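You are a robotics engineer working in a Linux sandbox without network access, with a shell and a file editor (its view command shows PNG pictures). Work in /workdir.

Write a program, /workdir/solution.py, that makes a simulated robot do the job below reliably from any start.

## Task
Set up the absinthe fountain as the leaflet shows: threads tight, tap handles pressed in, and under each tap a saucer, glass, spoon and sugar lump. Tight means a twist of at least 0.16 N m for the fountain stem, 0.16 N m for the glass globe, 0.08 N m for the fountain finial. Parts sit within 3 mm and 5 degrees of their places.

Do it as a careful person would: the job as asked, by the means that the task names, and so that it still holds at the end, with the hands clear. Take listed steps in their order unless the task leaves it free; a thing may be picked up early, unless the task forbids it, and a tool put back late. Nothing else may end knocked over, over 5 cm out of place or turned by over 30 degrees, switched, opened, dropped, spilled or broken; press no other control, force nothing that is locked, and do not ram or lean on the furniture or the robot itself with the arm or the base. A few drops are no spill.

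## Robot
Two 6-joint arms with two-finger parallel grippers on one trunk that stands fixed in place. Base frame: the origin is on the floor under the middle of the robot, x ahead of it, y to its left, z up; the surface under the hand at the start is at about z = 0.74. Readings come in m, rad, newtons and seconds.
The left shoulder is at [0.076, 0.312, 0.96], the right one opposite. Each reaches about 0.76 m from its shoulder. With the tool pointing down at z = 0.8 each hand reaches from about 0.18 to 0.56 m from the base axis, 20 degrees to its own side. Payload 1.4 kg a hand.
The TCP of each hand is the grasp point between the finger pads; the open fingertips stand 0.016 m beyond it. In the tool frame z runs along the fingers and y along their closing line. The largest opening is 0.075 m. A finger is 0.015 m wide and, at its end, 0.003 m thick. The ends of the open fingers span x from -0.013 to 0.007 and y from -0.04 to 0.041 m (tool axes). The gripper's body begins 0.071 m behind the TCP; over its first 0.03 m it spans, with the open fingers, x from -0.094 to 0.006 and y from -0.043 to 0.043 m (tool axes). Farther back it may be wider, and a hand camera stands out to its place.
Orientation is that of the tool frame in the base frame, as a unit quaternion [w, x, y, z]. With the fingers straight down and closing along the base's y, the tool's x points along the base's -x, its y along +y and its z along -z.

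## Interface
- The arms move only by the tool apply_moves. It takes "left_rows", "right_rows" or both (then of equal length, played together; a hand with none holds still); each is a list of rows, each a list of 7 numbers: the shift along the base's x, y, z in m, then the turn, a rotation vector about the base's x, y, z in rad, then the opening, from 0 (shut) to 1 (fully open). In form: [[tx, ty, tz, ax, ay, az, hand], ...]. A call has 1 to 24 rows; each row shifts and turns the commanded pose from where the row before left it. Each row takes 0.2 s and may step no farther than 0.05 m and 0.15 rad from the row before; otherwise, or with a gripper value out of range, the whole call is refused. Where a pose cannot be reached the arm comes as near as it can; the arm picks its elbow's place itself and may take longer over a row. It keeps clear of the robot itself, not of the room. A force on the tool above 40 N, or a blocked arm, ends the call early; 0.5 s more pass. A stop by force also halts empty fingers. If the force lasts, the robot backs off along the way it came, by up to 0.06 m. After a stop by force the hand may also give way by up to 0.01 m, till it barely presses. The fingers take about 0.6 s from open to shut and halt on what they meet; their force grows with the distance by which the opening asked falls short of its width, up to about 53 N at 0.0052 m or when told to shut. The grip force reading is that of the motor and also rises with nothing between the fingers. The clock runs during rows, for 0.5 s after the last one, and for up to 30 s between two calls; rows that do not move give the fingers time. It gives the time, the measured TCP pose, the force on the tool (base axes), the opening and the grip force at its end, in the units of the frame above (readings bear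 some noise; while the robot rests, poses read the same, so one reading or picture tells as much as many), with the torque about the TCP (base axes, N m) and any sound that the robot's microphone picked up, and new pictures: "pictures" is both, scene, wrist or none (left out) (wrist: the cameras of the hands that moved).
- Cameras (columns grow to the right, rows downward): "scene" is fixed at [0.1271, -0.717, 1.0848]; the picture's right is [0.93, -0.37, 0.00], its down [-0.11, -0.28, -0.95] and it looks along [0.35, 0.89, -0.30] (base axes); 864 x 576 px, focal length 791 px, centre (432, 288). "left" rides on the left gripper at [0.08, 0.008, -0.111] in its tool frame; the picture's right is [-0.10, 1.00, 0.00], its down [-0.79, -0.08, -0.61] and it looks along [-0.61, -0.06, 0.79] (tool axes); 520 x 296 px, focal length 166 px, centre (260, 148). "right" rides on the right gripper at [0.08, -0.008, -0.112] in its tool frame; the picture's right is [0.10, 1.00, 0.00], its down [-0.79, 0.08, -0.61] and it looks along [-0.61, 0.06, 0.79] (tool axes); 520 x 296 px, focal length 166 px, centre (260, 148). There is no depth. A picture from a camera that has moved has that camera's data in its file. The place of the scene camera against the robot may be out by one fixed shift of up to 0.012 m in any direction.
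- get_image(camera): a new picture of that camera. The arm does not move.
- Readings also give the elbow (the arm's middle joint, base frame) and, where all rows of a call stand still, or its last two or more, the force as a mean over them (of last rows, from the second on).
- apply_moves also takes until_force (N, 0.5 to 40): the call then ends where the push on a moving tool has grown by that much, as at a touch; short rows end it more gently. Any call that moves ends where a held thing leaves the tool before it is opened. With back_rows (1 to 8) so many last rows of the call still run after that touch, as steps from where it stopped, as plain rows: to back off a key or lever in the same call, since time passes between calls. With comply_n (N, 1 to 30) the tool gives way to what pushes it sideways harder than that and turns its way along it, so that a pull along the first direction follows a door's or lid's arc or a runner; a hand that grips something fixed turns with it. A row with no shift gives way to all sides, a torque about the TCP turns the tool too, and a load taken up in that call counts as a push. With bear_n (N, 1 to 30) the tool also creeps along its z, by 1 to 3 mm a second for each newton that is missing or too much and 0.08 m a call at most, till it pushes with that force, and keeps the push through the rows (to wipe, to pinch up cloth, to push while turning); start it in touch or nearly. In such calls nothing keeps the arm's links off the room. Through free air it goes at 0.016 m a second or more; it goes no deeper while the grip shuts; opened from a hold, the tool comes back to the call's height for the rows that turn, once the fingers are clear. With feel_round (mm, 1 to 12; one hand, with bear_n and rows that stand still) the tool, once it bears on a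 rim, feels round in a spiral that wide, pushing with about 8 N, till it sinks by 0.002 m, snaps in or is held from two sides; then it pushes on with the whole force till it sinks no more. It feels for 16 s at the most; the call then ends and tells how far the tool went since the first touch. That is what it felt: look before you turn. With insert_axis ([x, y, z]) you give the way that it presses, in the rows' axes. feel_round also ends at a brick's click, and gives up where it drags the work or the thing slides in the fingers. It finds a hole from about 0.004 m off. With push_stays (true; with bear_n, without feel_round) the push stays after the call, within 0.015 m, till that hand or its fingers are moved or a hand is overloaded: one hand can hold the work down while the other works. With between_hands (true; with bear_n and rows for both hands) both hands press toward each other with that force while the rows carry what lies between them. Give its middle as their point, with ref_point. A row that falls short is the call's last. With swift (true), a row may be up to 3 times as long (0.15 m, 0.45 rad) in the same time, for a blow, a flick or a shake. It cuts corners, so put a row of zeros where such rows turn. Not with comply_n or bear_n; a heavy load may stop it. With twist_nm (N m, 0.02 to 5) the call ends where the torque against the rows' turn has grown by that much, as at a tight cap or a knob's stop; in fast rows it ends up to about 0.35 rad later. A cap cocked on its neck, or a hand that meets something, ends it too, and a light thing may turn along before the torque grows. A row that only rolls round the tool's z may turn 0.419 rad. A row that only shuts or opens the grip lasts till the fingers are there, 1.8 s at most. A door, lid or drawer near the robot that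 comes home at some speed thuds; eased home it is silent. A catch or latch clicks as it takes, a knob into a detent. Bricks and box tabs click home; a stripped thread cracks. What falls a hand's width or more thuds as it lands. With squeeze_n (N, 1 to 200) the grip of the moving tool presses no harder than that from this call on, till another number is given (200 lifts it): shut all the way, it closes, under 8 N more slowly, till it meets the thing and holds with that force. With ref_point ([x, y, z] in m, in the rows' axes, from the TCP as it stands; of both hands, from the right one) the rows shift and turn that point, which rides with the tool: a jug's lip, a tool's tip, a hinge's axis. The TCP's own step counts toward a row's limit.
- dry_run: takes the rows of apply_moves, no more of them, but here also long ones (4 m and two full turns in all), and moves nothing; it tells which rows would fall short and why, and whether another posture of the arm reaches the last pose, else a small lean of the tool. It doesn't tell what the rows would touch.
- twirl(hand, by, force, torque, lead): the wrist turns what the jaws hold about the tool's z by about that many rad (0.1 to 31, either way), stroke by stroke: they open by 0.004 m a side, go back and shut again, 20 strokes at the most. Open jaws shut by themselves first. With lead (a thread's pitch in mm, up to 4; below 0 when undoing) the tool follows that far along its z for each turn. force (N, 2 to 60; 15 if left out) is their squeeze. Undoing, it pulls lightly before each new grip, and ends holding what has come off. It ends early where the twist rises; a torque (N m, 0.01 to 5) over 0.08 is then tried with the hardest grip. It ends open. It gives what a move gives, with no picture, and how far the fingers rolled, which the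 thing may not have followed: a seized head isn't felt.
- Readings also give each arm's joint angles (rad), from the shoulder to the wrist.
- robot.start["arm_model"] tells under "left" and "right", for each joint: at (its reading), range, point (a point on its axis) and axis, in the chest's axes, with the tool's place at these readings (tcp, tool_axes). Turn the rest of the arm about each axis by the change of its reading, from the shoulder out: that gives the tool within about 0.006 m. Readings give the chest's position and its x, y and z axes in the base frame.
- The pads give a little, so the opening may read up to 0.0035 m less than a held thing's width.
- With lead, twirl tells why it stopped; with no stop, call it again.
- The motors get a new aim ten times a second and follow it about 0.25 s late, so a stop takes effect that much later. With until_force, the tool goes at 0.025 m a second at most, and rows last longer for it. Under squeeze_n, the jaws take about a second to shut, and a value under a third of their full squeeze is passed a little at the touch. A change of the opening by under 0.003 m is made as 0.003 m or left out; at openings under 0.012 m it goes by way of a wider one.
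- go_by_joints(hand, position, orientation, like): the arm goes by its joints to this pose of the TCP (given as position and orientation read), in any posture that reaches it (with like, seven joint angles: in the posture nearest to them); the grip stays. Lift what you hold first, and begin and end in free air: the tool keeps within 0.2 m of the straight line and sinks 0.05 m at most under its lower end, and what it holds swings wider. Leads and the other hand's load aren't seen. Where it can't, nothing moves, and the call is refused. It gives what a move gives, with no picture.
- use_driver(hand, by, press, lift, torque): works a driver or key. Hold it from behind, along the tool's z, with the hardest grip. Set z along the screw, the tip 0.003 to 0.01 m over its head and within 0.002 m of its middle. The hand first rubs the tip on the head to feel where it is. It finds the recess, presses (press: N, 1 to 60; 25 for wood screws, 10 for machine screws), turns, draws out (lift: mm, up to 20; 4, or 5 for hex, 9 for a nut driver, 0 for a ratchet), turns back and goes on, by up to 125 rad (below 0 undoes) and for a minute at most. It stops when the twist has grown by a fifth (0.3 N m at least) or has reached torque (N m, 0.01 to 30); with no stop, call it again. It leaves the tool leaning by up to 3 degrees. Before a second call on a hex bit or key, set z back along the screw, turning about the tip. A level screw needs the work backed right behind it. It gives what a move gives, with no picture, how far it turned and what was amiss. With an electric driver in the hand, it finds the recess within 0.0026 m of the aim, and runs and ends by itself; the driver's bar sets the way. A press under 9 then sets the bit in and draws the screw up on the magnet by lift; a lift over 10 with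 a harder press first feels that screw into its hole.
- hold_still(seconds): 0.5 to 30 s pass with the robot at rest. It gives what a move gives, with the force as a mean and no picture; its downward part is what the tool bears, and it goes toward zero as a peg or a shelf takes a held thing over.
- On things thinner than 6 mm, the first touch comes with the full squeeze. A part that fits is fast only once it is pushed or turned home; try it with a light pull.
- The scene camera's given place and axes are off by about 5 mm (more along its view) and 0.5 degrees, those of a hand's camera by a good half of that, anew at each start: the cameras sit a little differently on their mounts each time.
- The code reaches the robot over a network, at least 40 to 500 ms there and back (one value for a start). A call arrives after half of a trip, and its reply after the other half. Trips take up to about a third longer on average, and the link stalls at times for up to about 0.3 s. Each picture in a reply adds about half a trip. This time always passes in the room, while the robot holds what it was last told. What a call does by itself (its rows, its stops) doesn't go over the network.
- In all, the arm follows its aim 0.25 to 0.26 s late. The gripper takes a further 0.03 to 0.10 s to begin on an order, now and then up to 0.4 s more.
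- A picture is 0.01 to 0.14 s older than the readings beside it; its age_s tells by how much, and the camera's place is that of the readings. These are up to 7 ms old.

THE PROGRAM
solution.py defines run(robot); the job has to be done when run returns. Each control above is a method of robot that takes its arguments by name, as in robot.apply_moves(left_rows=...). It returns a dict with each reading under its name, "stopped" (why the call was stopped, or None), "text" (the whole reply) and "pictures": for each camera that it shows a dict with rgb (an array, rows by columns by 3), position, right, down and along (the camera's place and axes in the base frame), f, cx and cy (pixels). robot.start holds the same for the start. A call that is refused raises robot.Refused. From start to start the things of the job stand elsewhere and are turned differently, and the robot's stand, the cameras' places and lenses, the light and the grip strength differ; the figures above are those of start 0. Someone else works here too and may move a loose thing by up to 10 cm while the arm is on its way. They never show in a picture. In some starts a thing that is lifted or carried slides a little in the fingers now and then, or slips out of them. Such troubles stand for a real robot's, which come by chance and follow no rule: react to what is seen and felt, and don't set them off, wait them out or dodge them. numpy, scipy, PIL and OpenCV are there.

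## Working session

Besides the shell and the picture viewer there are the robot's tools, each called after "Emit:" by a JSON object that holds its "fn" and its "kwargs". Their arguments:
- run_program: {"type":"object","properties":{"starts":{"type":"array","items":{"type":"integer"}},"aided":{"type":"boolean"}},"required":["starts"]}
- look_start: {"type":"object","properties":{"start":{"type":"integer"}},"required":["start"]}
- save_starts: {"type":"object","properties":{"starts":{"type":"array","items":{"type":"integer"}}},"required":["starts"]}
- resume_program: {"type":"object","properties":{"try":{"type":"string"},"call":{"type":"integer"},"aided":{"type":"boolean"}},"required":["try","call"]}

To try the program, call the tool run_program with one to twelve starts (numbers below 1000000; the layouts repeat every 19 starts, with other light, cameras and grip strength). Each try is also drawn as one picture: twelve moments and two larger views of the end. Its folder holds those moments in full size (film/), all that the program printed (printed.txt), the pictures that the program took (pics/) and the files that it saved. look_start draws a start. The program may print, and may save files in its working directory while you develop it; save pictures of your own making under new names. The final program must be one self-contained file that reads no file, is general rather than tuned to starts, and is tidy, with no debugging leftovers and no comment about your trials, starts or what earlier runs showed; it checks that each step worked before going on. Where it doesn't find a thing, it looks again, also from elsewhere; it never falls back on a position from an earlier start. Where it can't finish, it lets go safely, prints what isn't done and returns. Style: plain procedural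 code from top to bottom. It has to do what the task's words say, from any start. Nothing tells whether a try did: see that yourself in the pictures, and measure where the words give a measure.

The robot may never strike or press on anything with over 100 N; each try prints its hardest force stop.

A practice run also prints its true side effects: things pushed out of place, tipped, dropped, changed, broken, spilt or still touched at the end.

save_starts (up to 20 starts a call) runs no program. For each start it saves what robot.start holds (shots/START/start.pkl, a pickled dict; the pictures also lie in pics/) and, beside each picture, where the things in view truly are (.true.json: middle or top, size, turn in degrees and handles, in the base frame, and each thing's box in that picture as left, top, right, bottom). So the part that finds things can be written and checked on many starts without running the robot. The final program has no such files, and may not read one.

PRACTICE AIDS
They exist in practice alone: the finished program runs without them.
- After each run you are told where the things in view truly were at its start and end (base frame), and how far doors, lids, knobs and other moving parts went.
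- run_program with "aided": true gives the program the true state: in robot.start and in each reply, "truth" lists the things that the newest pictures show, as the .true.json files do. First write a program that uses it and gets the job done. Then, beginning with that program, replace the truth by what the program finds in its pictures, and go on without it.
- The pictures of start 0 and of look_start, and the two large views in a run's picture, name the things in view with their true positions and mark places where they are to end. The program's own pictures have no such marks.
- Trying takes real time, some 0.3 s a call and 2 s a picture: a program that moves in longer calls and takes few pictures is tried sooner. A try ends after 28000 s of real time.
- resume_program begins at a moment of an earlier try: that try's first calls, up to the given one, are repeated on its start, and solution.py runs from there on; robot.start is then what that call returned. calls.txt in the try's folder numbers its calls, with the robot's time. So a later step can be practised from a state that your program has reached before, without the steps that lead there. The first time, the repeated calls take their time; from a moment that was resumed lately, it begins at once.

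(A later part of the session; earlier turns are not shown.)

```bash
cd /workdir; wc -l src/*.py; ls t runs | tr '\n' ' '
```

```text
   184 src/arm.py
   120 src/calib.py
   262 src/find.py
   274 src/grip.py
   330 src/handle.py
    14 src/head.py
   137 src/job.py
   102 src/kin.py
   165 src/look.py
    88 src/parts.py
   231 src/plan.py
    36 src/seats.py
   197 src/sight.py
   162 src/solid.py
    46 src/survey.py
  2348 total
runs: 002_start6 003_start0 004_start3 004_start6 004_start7 005_start6 006_start0 006_start1 006_start10 006_start11 006_start2 006_start3 006_start4 006_start5 006_start6 006_start7 006_start8 006_start9 007_start0 008_start12 008_start13 008_start14 008_start15 008_start16 008_start17 008_start18 009_start5 010_start3 010_start5 011_start5 012_start3 013_start3 014_start3 015_start3 016_start0 017_start0 017_start1 017_start5 018_start0 019_start1 020_start1 021_start0 022_start1 023_start9 024_start3 025_start0 025_start3 026_start3 027_start3 028_start3 029_start3 030_start3 031_start3 032_start3 033_start3 034_start3 035_start3 036_start3 036_start5 036_start7 037_start1 037_start11 037_start13 037_start3 037_start5 037_start7 038_start1 038_start13 038_start15 038_start17 038_start18 038_start3 038_start5 038_start7  t: a.png a1.py a2.py a3.py a4.py an1.py an2.py an3.py an4.py an5.py an6.py an7.py b.png c1.py c2.py cl.py design.py dev.py e1.py e10.py e2.py e3.py e4.py ed.py ex1.py ex2.py ex3.py ex4.py ex5.py f0.py f1.py f2.py f3.py found0.pkl found1.pkl found10.pkl found11.pkl found12.pkl found13.pkl found14.pkl found15.pkl found16.pkl found17.pkl found18.pkl found2.pkl found3.pkl found4.pkl found5.pkl found6.pkl found7.pkl found8.pkl found9.pkl g1.py g2.py g2_0.txt g2_1.txt g3.py g4.py g5.npy g5.py g5_1.txt g6.py g7.py g8.py g8_0.txt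 g9.py g_a.txt g_b.txt gl1.py gl2.py gl3.py h.py h1.py h2.py k0.py k1.py lg.sh m0.png m1.py m12.png m18.png m2.py m3.py m4.py m5.py m6.png m6.py mk.py mont.py o1.txt o2.txt ov.py poses0.pkl q1.py q2.py q3.py q4.py routes0.pkl routes1.pkl s1.py s2.py s3.py s4.py s5.py sfm.py tr.py v1.py v10.py v11.py v12.py v2.py v3.py v4.py v5.py v6.py v7.py v8.py v9.py x10.py x11.py x12.py x13.py x14.py x15.py x16.py x17.py x18.py x19.py x20.py x21.py x22.py x23.py x24.py 
```

```bash
cd /workdir; cat src/head.py src/parts.py src/arm.py
```

```text
"""Sets up the absinthe fountain with two arms, guided by the hand cameras."""
from itertools import product
from types import SimpleNamespace as Bag

import cv2
import numpy as np
from scipy import linalg, ndimage, sparse
from scipy.spatial import ConvexHull
from scipy.spatial.transform import Rotation

cv2.setNumThreads(1)
rad = np.radians
norm = np.linalg.norm
rng = np.random.default_rng(0)
GOLD, STEEL, GLASS, WHITE, WOOD, RED, BLUE, BLACK, GREY = range(9)
ALONG_X = (0, 90, 0)
FINGER_CORNERS = [(x, y, z) for z, back, thick in ((16, -9, 3), (-40, -60, 19), (-52, -94, 24), (-68, -94, 24))
                  for x in (6, back) for y in (0, thick)]
FINGERS = {side: shape(hull(np.multiply(FINGER_CORNERS, (1, side, 1)), GREY)) for side in (1, -1)}
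HAND_BODY = shape(block((-94, -45, -100), (4, 45, -66), GREY), rod(32, -170, -100, GREY, at(-44)))


def hand_parts(opening):
    return [(form, at(y=500 * side * opening)) for side, form in FINGERS.items()] + [(HAND_BODY, np.eye(4))]


def tap(side):
    turn = at(turn=(0, 0, 90 - 90 * side))
    return [rod(4.9, 15, 79, GOLD, turn @ at(z=9.2, turn=ALONG_X)),
            lathe([(0, 0), (7.4, 0), (9.3, 3), (9.3, 22.4), (5.8, 22.4), (4.8, 21.4), (4.8, 8), (0, 8)], GOLD, turn @ at(86)),
            rod(3, 93, 111, GOLD, turn @ at(z=9.5, turn=ALONG_X)),
            rod(3, -1, 11, GOLD, turn @ at(111, 0, 9.2, (0, 135, 0))),
            rod(3, -11.8, 3, GOLD, turn @ at(118))]


def edgeless(piece):
    piece.links = piece.links[:0]
    return piece


def part(*pieces, folds=0, mass=0.0, balance=None, rests=((0, 0, 0),)):
    """A kind of thing, upright as it is assembled.

    Folds counts its like turns about the upright (0: round), and balance is the height of its centre of weight in mm.
    Rests are the ways it lies on the table, each a tilt and a spin in degrees and the height of its support in mm.
    """
    form = shape(*pieces, folds=folds, mass=mass, rests=[])
    form.weight_at = form.skin.mean(0) if balance is None else balance / 1000 * EZ
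    for tilt, spin, height in rests:
        turned = at(turn=(0, tilt, 0)) @ at(turn=(0, 0, spin))
        low = carry(turned, form.links[:, 0])[:, 2].min()
        form.rests.append(pose(p=np.r_[-carry(turned, form.centre)[:2], height / 1000 - low]) @ turned)
    return form


SHAPES = {
    "leaflet": part(block((0, -210, 0), (2, 210, 304), WHITE, at(z=1, turn=(0, 30, 0))),
                    edgeless(block((2, -210, 0), (192, 210, 1), GREY)),
                    edgeless(hull([(x, y, z) for x, z in ((4, 0), (124, 208), (192, 0)) for y in (-126, 126)], GREY)), folds=1),
    "plinth": part(block((-175, -62.5, 0), (175, 62.5, 20), WHITE),
                   lathe([(0, 20), (3.7, 20), (3.7, 30.5), (2.9, 31.5), (2.9, 33), (0, 33)], GOLD),
                   *[lathe([(36.2, 15), (37.2, 15), (37.2, 20), (36.2, 20)], STEEL, at(x), solid=False) for x in (-117.5, 117.5)],
                   folds=2),
    "stem": part(lathe([(4.4, 0), (22.9, 0), (22.9, 5), (15.7, 10), (10.9, 18), (8.9, 30), (9.2, 50), (13.4, 70), (15.5, 90),
                        (13.3, 110), (9.9, 135), (8.5, 160), (8.3, 190), (14.4, 200), (14.4, 210), (4.2, 210), (4.2, 237), (3, 240),
                        (0, 240), (0, 14), (4.4, 14)], GOLD), mass=0.46, balance=96, rests=((0, 0, 0), (92.4, 0, 0))),
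    "bar": part(lathe([(5.2, 0), (15.5, 0), (17.8, 3.5), (17.8, 15), (16.3, 18.4), (5.2, 18.4)], GOLD), *tap(1), *tap(-1),
                folds=2, mass=0.19, rests=((0, 0, 19.7),)),
    "bar stand": part(block((-60, -23.5, 0), (60, 23.5, 15.3), WOOD), rod(15.8, 15.3, 31.5, WOOD), folds=2),
    "washer": part(lathe([(5.4, 0), (15.9, 0), (15.9, 3), (5.4, 3)], RED), mass=0.003, rests=((0, 0, 16), (0, 0, 0))),
    "washer stand": part(lathe([(0, 0), (21.8, 0), (21.8, 6), (8.7, 6), (8.7, 16), (4, 16), (4, 23), (0, 23)], WOOD)),
    "globe": part(lathe([(5, 0), (25, 0), (25, 4), (21, 7), (29, 16), (0, 16), (0, 12), (5, 12)], GOLD),
                  lathe([(29, 16), (42, 30), (52.5, 52), (55, 72), (50.5, 98), (40.5, 116), (31, 129), (33, 140), (30, 140),
                         (28, 128), (37.5, 114.5), (47.3, 97), (51.7, 72), (49.3, 53), (39.5, 32), (28, 20)], GLASS, inside_from=15),
                  mass=0.43, balance=52, rests=((0, 0, 0), (66, 0, 0))),
    "handle": part(lathe([(0, 0), (3.7, 0), (4.5, 1), (4.5, 13.7), (7.9, 13.7), (7.9, 17), (0, 17)], GOLD),
                   block((-10.8, -2.7, 17), (10.8, 2.7, 35), BLACK), folds=2, mass=0.015, rests=((105, 90, 0), (0, 0, 4.3))),
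    "holder": part(block((-51.5, -20, 0), (51.5, 20, 18), WOOD), folds=2),
    "guard": part(lathe([(0, 0), (25, 0), (25, 3), (2.9, 4.5), (2.9, 101), (6.7, 101), (6.7, 112.6), (0, 112.6)], STEEL), mass=0.06),
    "lid": part(lathe([(0, 0), (27.8, 0), (27.8, 7.6), (36.2, 7.6), (36.2, 15.6), (28, 21.5), (14, 26.6), (2.2, 28), (2.2, 36.6),
                       (0, 36.6)], GOLD), mass=0.14),
    "finial": part(lathe([(2.4, 0), (9.1, 0), (9.1, 3.2), (6.6, 7), (10.8, 12.2), (10.8, 22.5), (4.7, 30), (0, 33), (0, 10),
                          (2.4, 10)], GOLD), mass=0.04, rests=((90, 0, 0), (0, 0, 0))),
    "saucer": part(lathe([(0, 0), (34.5, 0), (35.5, 5), (50, 15.6), (48.6, 17.8), (33.5, 7.5), (32.5, 4.3), (0, 4.3)], WHITE),
                   lathe([(50, 15.6), (52.3, 15.6), (52.3, 18.2), (48.6, 18.2)], BLUE), mass=0.12),
    "glass": part(lathe([(0, 0), (31, 0), (31, 2.5), (10, 7), (7.5, 12), (7.5, 26), (11, 34), (19.5, 42), (22, 54), (19.7, 64), (28, 80),
                         (34, 125), (32, 125), (25, 80), (15, 60), (0, 42)], GLASS, inside_from=12), mass=0.21, balance=58),
    "spoon": part(slab([(47.5, 0), (19.7, 21), (-27.4, 21), (-42.7, 4.6), (-42.7, -4.6), (-27.4, -21), (19.7, -21)], 0, 2, STEEL),
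                  slab([(-40, 4.6), (-108, 6.6), (-111.3, 3), (-111.3, -3), (-108, -6.6), (-40, -4.6)], 0, 2, STEEL),
                  folds=1, mass=0.025, rests=((0, 0, 12), (0, 0, 0))),
    "rack": part(block((40, -75, 0), (50, 75, 12), WOOD), block((-50, -75, 0), (-40, 75, 12), WOOD),
                 block((-42, -8, 0), (42, 8, 4), WOOD), folds=2),
    "sugar": part(block((-7.8, -7.8, 0), (7.8, 7.8, 16), WHITE), folds=4, mass=0.004, rests=((0, 0, 4), (0, 0, 0))),
    "dish": part(lathe([(0, 0), (34.4, 0), (39, 7.5), (37, 8.2), (32.6, 4), (0, 4)], STEEL)),
}
SHAPES["crowned lid"] = part(*SHAPES["lid"].pieces, Bag(**{**vars(SHAPES["finial"].pieces[0]), "place": at(z=28)}), mass=0.18)
BALL = part(lathe([(56 * np.sin(a), 56 - 56 * np.cos(a)) for a in np.linspace(0, np.pi, 13)], GLASS), rests=((0, 0, 0), (0, 0, 13)))
KEEP_OFF = shape(block((-130, -130, -200), (130, 130, 0), GREY))
TABLE_HALF = np.array([0.25, 0.6])
TABLE = shape(block((-250, -600, -30), (250, 600, 0), GREY))
SURROUNDINGS = shape(block((-250, -1300, -300), (250, 600, 0), GREY), block((252, -1500, -300), (600, 1500, 900), GREY),
                     block((218, -1500, 70), (260, 1500, 115), GREY), block((-250, -1300, 0), (250, -680, 200), GREY))
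STIFFNESS = np.array([80.0, 80.0, 80.0, 10.0, 10.0, 10.0])
STICTION = np.array([2.5, 3.5, 3.5, 3.5, 3.0, 2.5]) * 1e-3
LINK_MASSES = [(1, 1.47, (0, 0, 0.132)), (2, 0.98, (0.12, 0, 0.054)), (3, 0.47, (0.06, 0, 0)),
               (4, 0.4, (0, 0, 0)), (5, 0.7, (-0.035, 0, -0.09))]
MAX_GAP = 0.075
MAX_LAG = 0.075

S = Bag(robot=None, now=None, table=None, aim={}, gap={}, sag={}, held={}, offset={}, flex={}, mount={}, things={}, fields={}, grips={},
        adrift=set())


class Trouble(Exception):
    """A step did not go as planned and has to be tried again."""


class Impasse(Exception):
    """A step cannot be done."""


def jacobian(hand, q, point=None):
    """Turn (first three rows) and shift of a point riding on the tool, for each joint."""
    frames, s = links(hand, q), SIDE[hand]
    point = frames[5][..., :3, 3] if point is None else point
    axes = np.stack([k * f[..., :3, i] for f, i, k in zip(frames, (2, 1, 1, 1, 2, 2), (-s, 1, 1, 1, s, -s))], -2)
    origins = np.stack([frames[k][..., :3, 3] for k in (0, 1, 2, 3, 4, 4)], -2)
    return np.swapaxes(np.concatenate([axes, np.cross(axes, point[..., None, :] - origins)], -1), -1, -2)


def own_torque(hand, q):
    frames, torque = links(hand, q), np.zeros(np.shape(q))
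    for k, mass, centre in LINK_MASSES:
        torque[..., :k + 1] -= 9.81 * mass * jacobian(hand, q, carry(frames[k], np.array(centre, float)))[..., 5, :k + 1]
    return torque


def weight_torque(hand, q, form, places):
    return -9.81 * form.mass * jacobian(hand, q, carry(places, form.weight_at))[..., 5, :]


def load_torque(hand, q):
    held = S.held[hand]
    return weight_torque(hand, q, held.shape, fk(hand, q) @ held.in_hand) if held else np.zeros(np.shape(q))


def told_joints(hand, q, torque):
    """The joint command at which the true angles are q, under outside torques."""
    return q - S.offset[hand] - S.flex[hand] * (own_torque(hand, q - S.offset[hand]) + torque) - torque / STIFFNESS


def read_joints(hand):
    q = np.array(S.now[hand + "_joint angles"])[JOINTS]
    J = jacobian(hand, q)[3:]
    return q + J.T @ np.linalg.solve(J @ J.T + 0.05 * np.eye(3), S.now[hand + "_position"] - fk(hand, q)[:3, 3])


def borne_torque(hand):
    """The torques that bend an arm now: its own weight, and what holds the joints off their command."""
    q = read_joints(hand)
    return own_torque(hand, q) + STIFFNESS * (q - aimed(hand))


def joints(hand):
    return read_joints(hand) + S.offset[hand] + S.flex[hand] * borne_torque(hand)


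def tool(hand):
    return fk(hand, joints(hand))


def gap(hand):
    return S.now[hand + "_finger_gap"]


def call(name, **arguments):
    S.now = getattr(S.robot, name)(**arguments)
    return S.now


def motor_aim(hand, q, push=0.0, point=None):
    """The joint command that holds the true joint angles q against the load, and pushes down at a point."""
    return told_joints(hand, q, load_torque(hand, q) + push * jacobian(hand, q, point)[..., 5, :]) + S.sag[hand]


def rows_to(hand, aims, gaps):
    """Rows that lead to joint commands, rounded as the robot rounds them, and the commanded pose after them."""
    T, rows = S.aim[hand], []
    for goal, opening in zip(fk(hand, np.clip(aims, Q_LOW + 0.02, Q_HIGH - 0.02)), np.broadcast_to(gaps, len(aims))):
        shift, turn = np.round([goal[:3, 3] - T[:3, 3], rotvec(goal[:3, :3] @ T[:3, :3].T)], 4)
        rows.append([*shift, *turn, np.clip(opening / MAX_GAP, 0, 1)])
        T = pose(rot(turn) @ T[:3, :3], T[:3, 3] + shift)
    return np.array(rows).tolist(), T


def let_go(thing):
    thing.pose, thing.since = tool(thing.hand) @ thing.in_hand, S.now["clock"]
    S.held[thing.hand] = thing.hand = None


def lose(thing, why):
    thing.lost, thing.absent = True, bool(thing.hand)
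    if thing.hand:
        let_go(thing)
    raise Trouble(f"the {thing.name} {why}")


def send(hand, aims, gaps=None, **options):
    """Plays a list of joint commands, one for each row; tells why it stopped early, if it did."""
    gaps = S.gap[hand] if gaps is None else np.asarray(gaps, float)
    rows, T = rows_to(hand, np.atleast_2d(aims), gaps)
    call("apply_moves", **{hand + "_rows": rows}, pictures="none", **options)
    S.aim[hand], S.gap[hand] = T, float(np.ravel(gaps)[-1])
    stopped, held = S.now["stopped"] or "fell short" * ("short" in S.now["text"]), S.held[hand]
    if stopped:
        q = read_joints(hand)
        S.aim[hand], S.sag[hand] = fk(hand, q - S.now[hand + "_force"] @ jacobian(hand, q)[3:] / STIFFNESS), np.zeros(6)
        S.adrift.add(hand)
    if held and ("left the tool" in stopped or gap(hand) < min(0.4 * held.grip.width, 0.004)):
        lose(held, "slipped out of the fingers")
    return stopped


def find_aim(hand):
    """A stop resets an arm's command; in free air that command can be told from where the arm hangs."""
    if hand in S.adrift:
        q = read_joints(hand)
        S.aim[hand] = fk(hand, q - load_torque(hand, q) / STIFFNESS)
        S.adrift.remove(hand)


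def held_back(hand, point):
    """How far a point on the tool is kept from where the command and the load would put it."""
    q = read_joints(hand)
    return jacobian(hand, q, carry(fk(hand, q), point))[3:] @ (aimed(hand) + load_torque(hand, q) / STIFFNESS - q)


def aimed(hand):
    return ik(hand, S.aim[hand])[0]


def follow(hand, path, speed=1.0, push=0.0, point=None):
    """Moves through true joint angles, easing in and out; speed 1 is about 0.17 m a second."""
    path = np.concatenate([aimed(hand)[None], motor_aim(hand, np.atleast_2d(path), push, point)])
    fine = np.concatenate([np.linspace(a, b, 12, endpoint=False) for a, b in zip(path, path[1:])] + [path[-1:]])
    T = fk(hand, fine)
    turn = np.linalg.norm(rotvec(T[1:, :3, :3] @ np.swapaxes(T[:-1, :3, :3], 1, 2)), axis=1)
    cost = np.maximum(np.linalg.norm(np.diff(T[:, :3, 3], axis=0), axis=1) / 0.034, turn / 0.135)
    far = np.r_[0, np.cumsum(np.maximum(cost, np.abs(np.diff(fine, axis=0)).max(1) / 0.16) + 1e-9)] / speed
    legs = int(np.ceil(far[-1] / 21))
    for leg in range(legs):
        count = int(np.ceil(far[-1] / legs)) + 2
        pace = np.minimum(1, np.minimum(np.arange(1, count + 1), np.arange(count, 0, -1)) / 2.5)
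        at = (leg + np.cumsum(pace) / pace.sum()) * far[-1] / legs
        aims = np.stack([np.interp(at, far, fine[:, j]) for j in range(6)], 1)
        step = np.diff(np.r_[aimed(hand)[None], aims], axis=0)
        stopped = send(hand, aims + STICTION * np.tanh(np.cumsum(step[::-1], 0)[::-1] / 0.004) * (speed < 0.6))
        if stopped:
            return stopped
    return None


def nudge(hand, goal, point, step):
    """Adds a step to the joint command, and with it what a point that rides on the tool still lacks of its place at the goal."""
    q = joints(hand)
    here = carry(fk(hand, q), point)
    J = jacobian(hand, q, here)[3:]
    lack = carry(fk(hand, goal), point) - here - J @ step
    step = step + np.r_[np.linalg.solve(J[:, :3].T @ J[:, :3] + 0.002 * np.eye(3), 0.9 * J[:, :3].T @ lack), 0, 0, 0]
    send(hand, [aimed(hand) + np.clip(step, -0.04, 0.04)] * 2)


def settle(hand, goal, point=np.zeros(3), tolerance=0.0008, tries=7):
    """Brings a point that rides on the tool precisely to where it is at the goal's true joint angles; gives up if something is in the way."""
    for turn in range(tries):
        q = joints(hand)
        miss, step = carry(fk(hand, goal), point) - carry(fk(hand, q), point), (goal - q) * (np.abs(goal - q) > 0.012)
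        if norm(miss) < tolerance * (1 + turn / 10) and np.abs(step).max() < 0.025:
            break
        if held_back(hand, point) @ unit(miss) > 0.011:
            log("  settle blocked", miss * 1000, held_back(hand, point) * 1000, felt(hand))  # dev
            follow(hand, q, 0.25)
            return False
        nudge(hand, goal, point, step)
    S.sag[hand] = S.sag[hand] + aimed(hand) - motor_aim(hand, goal)
    return True
```

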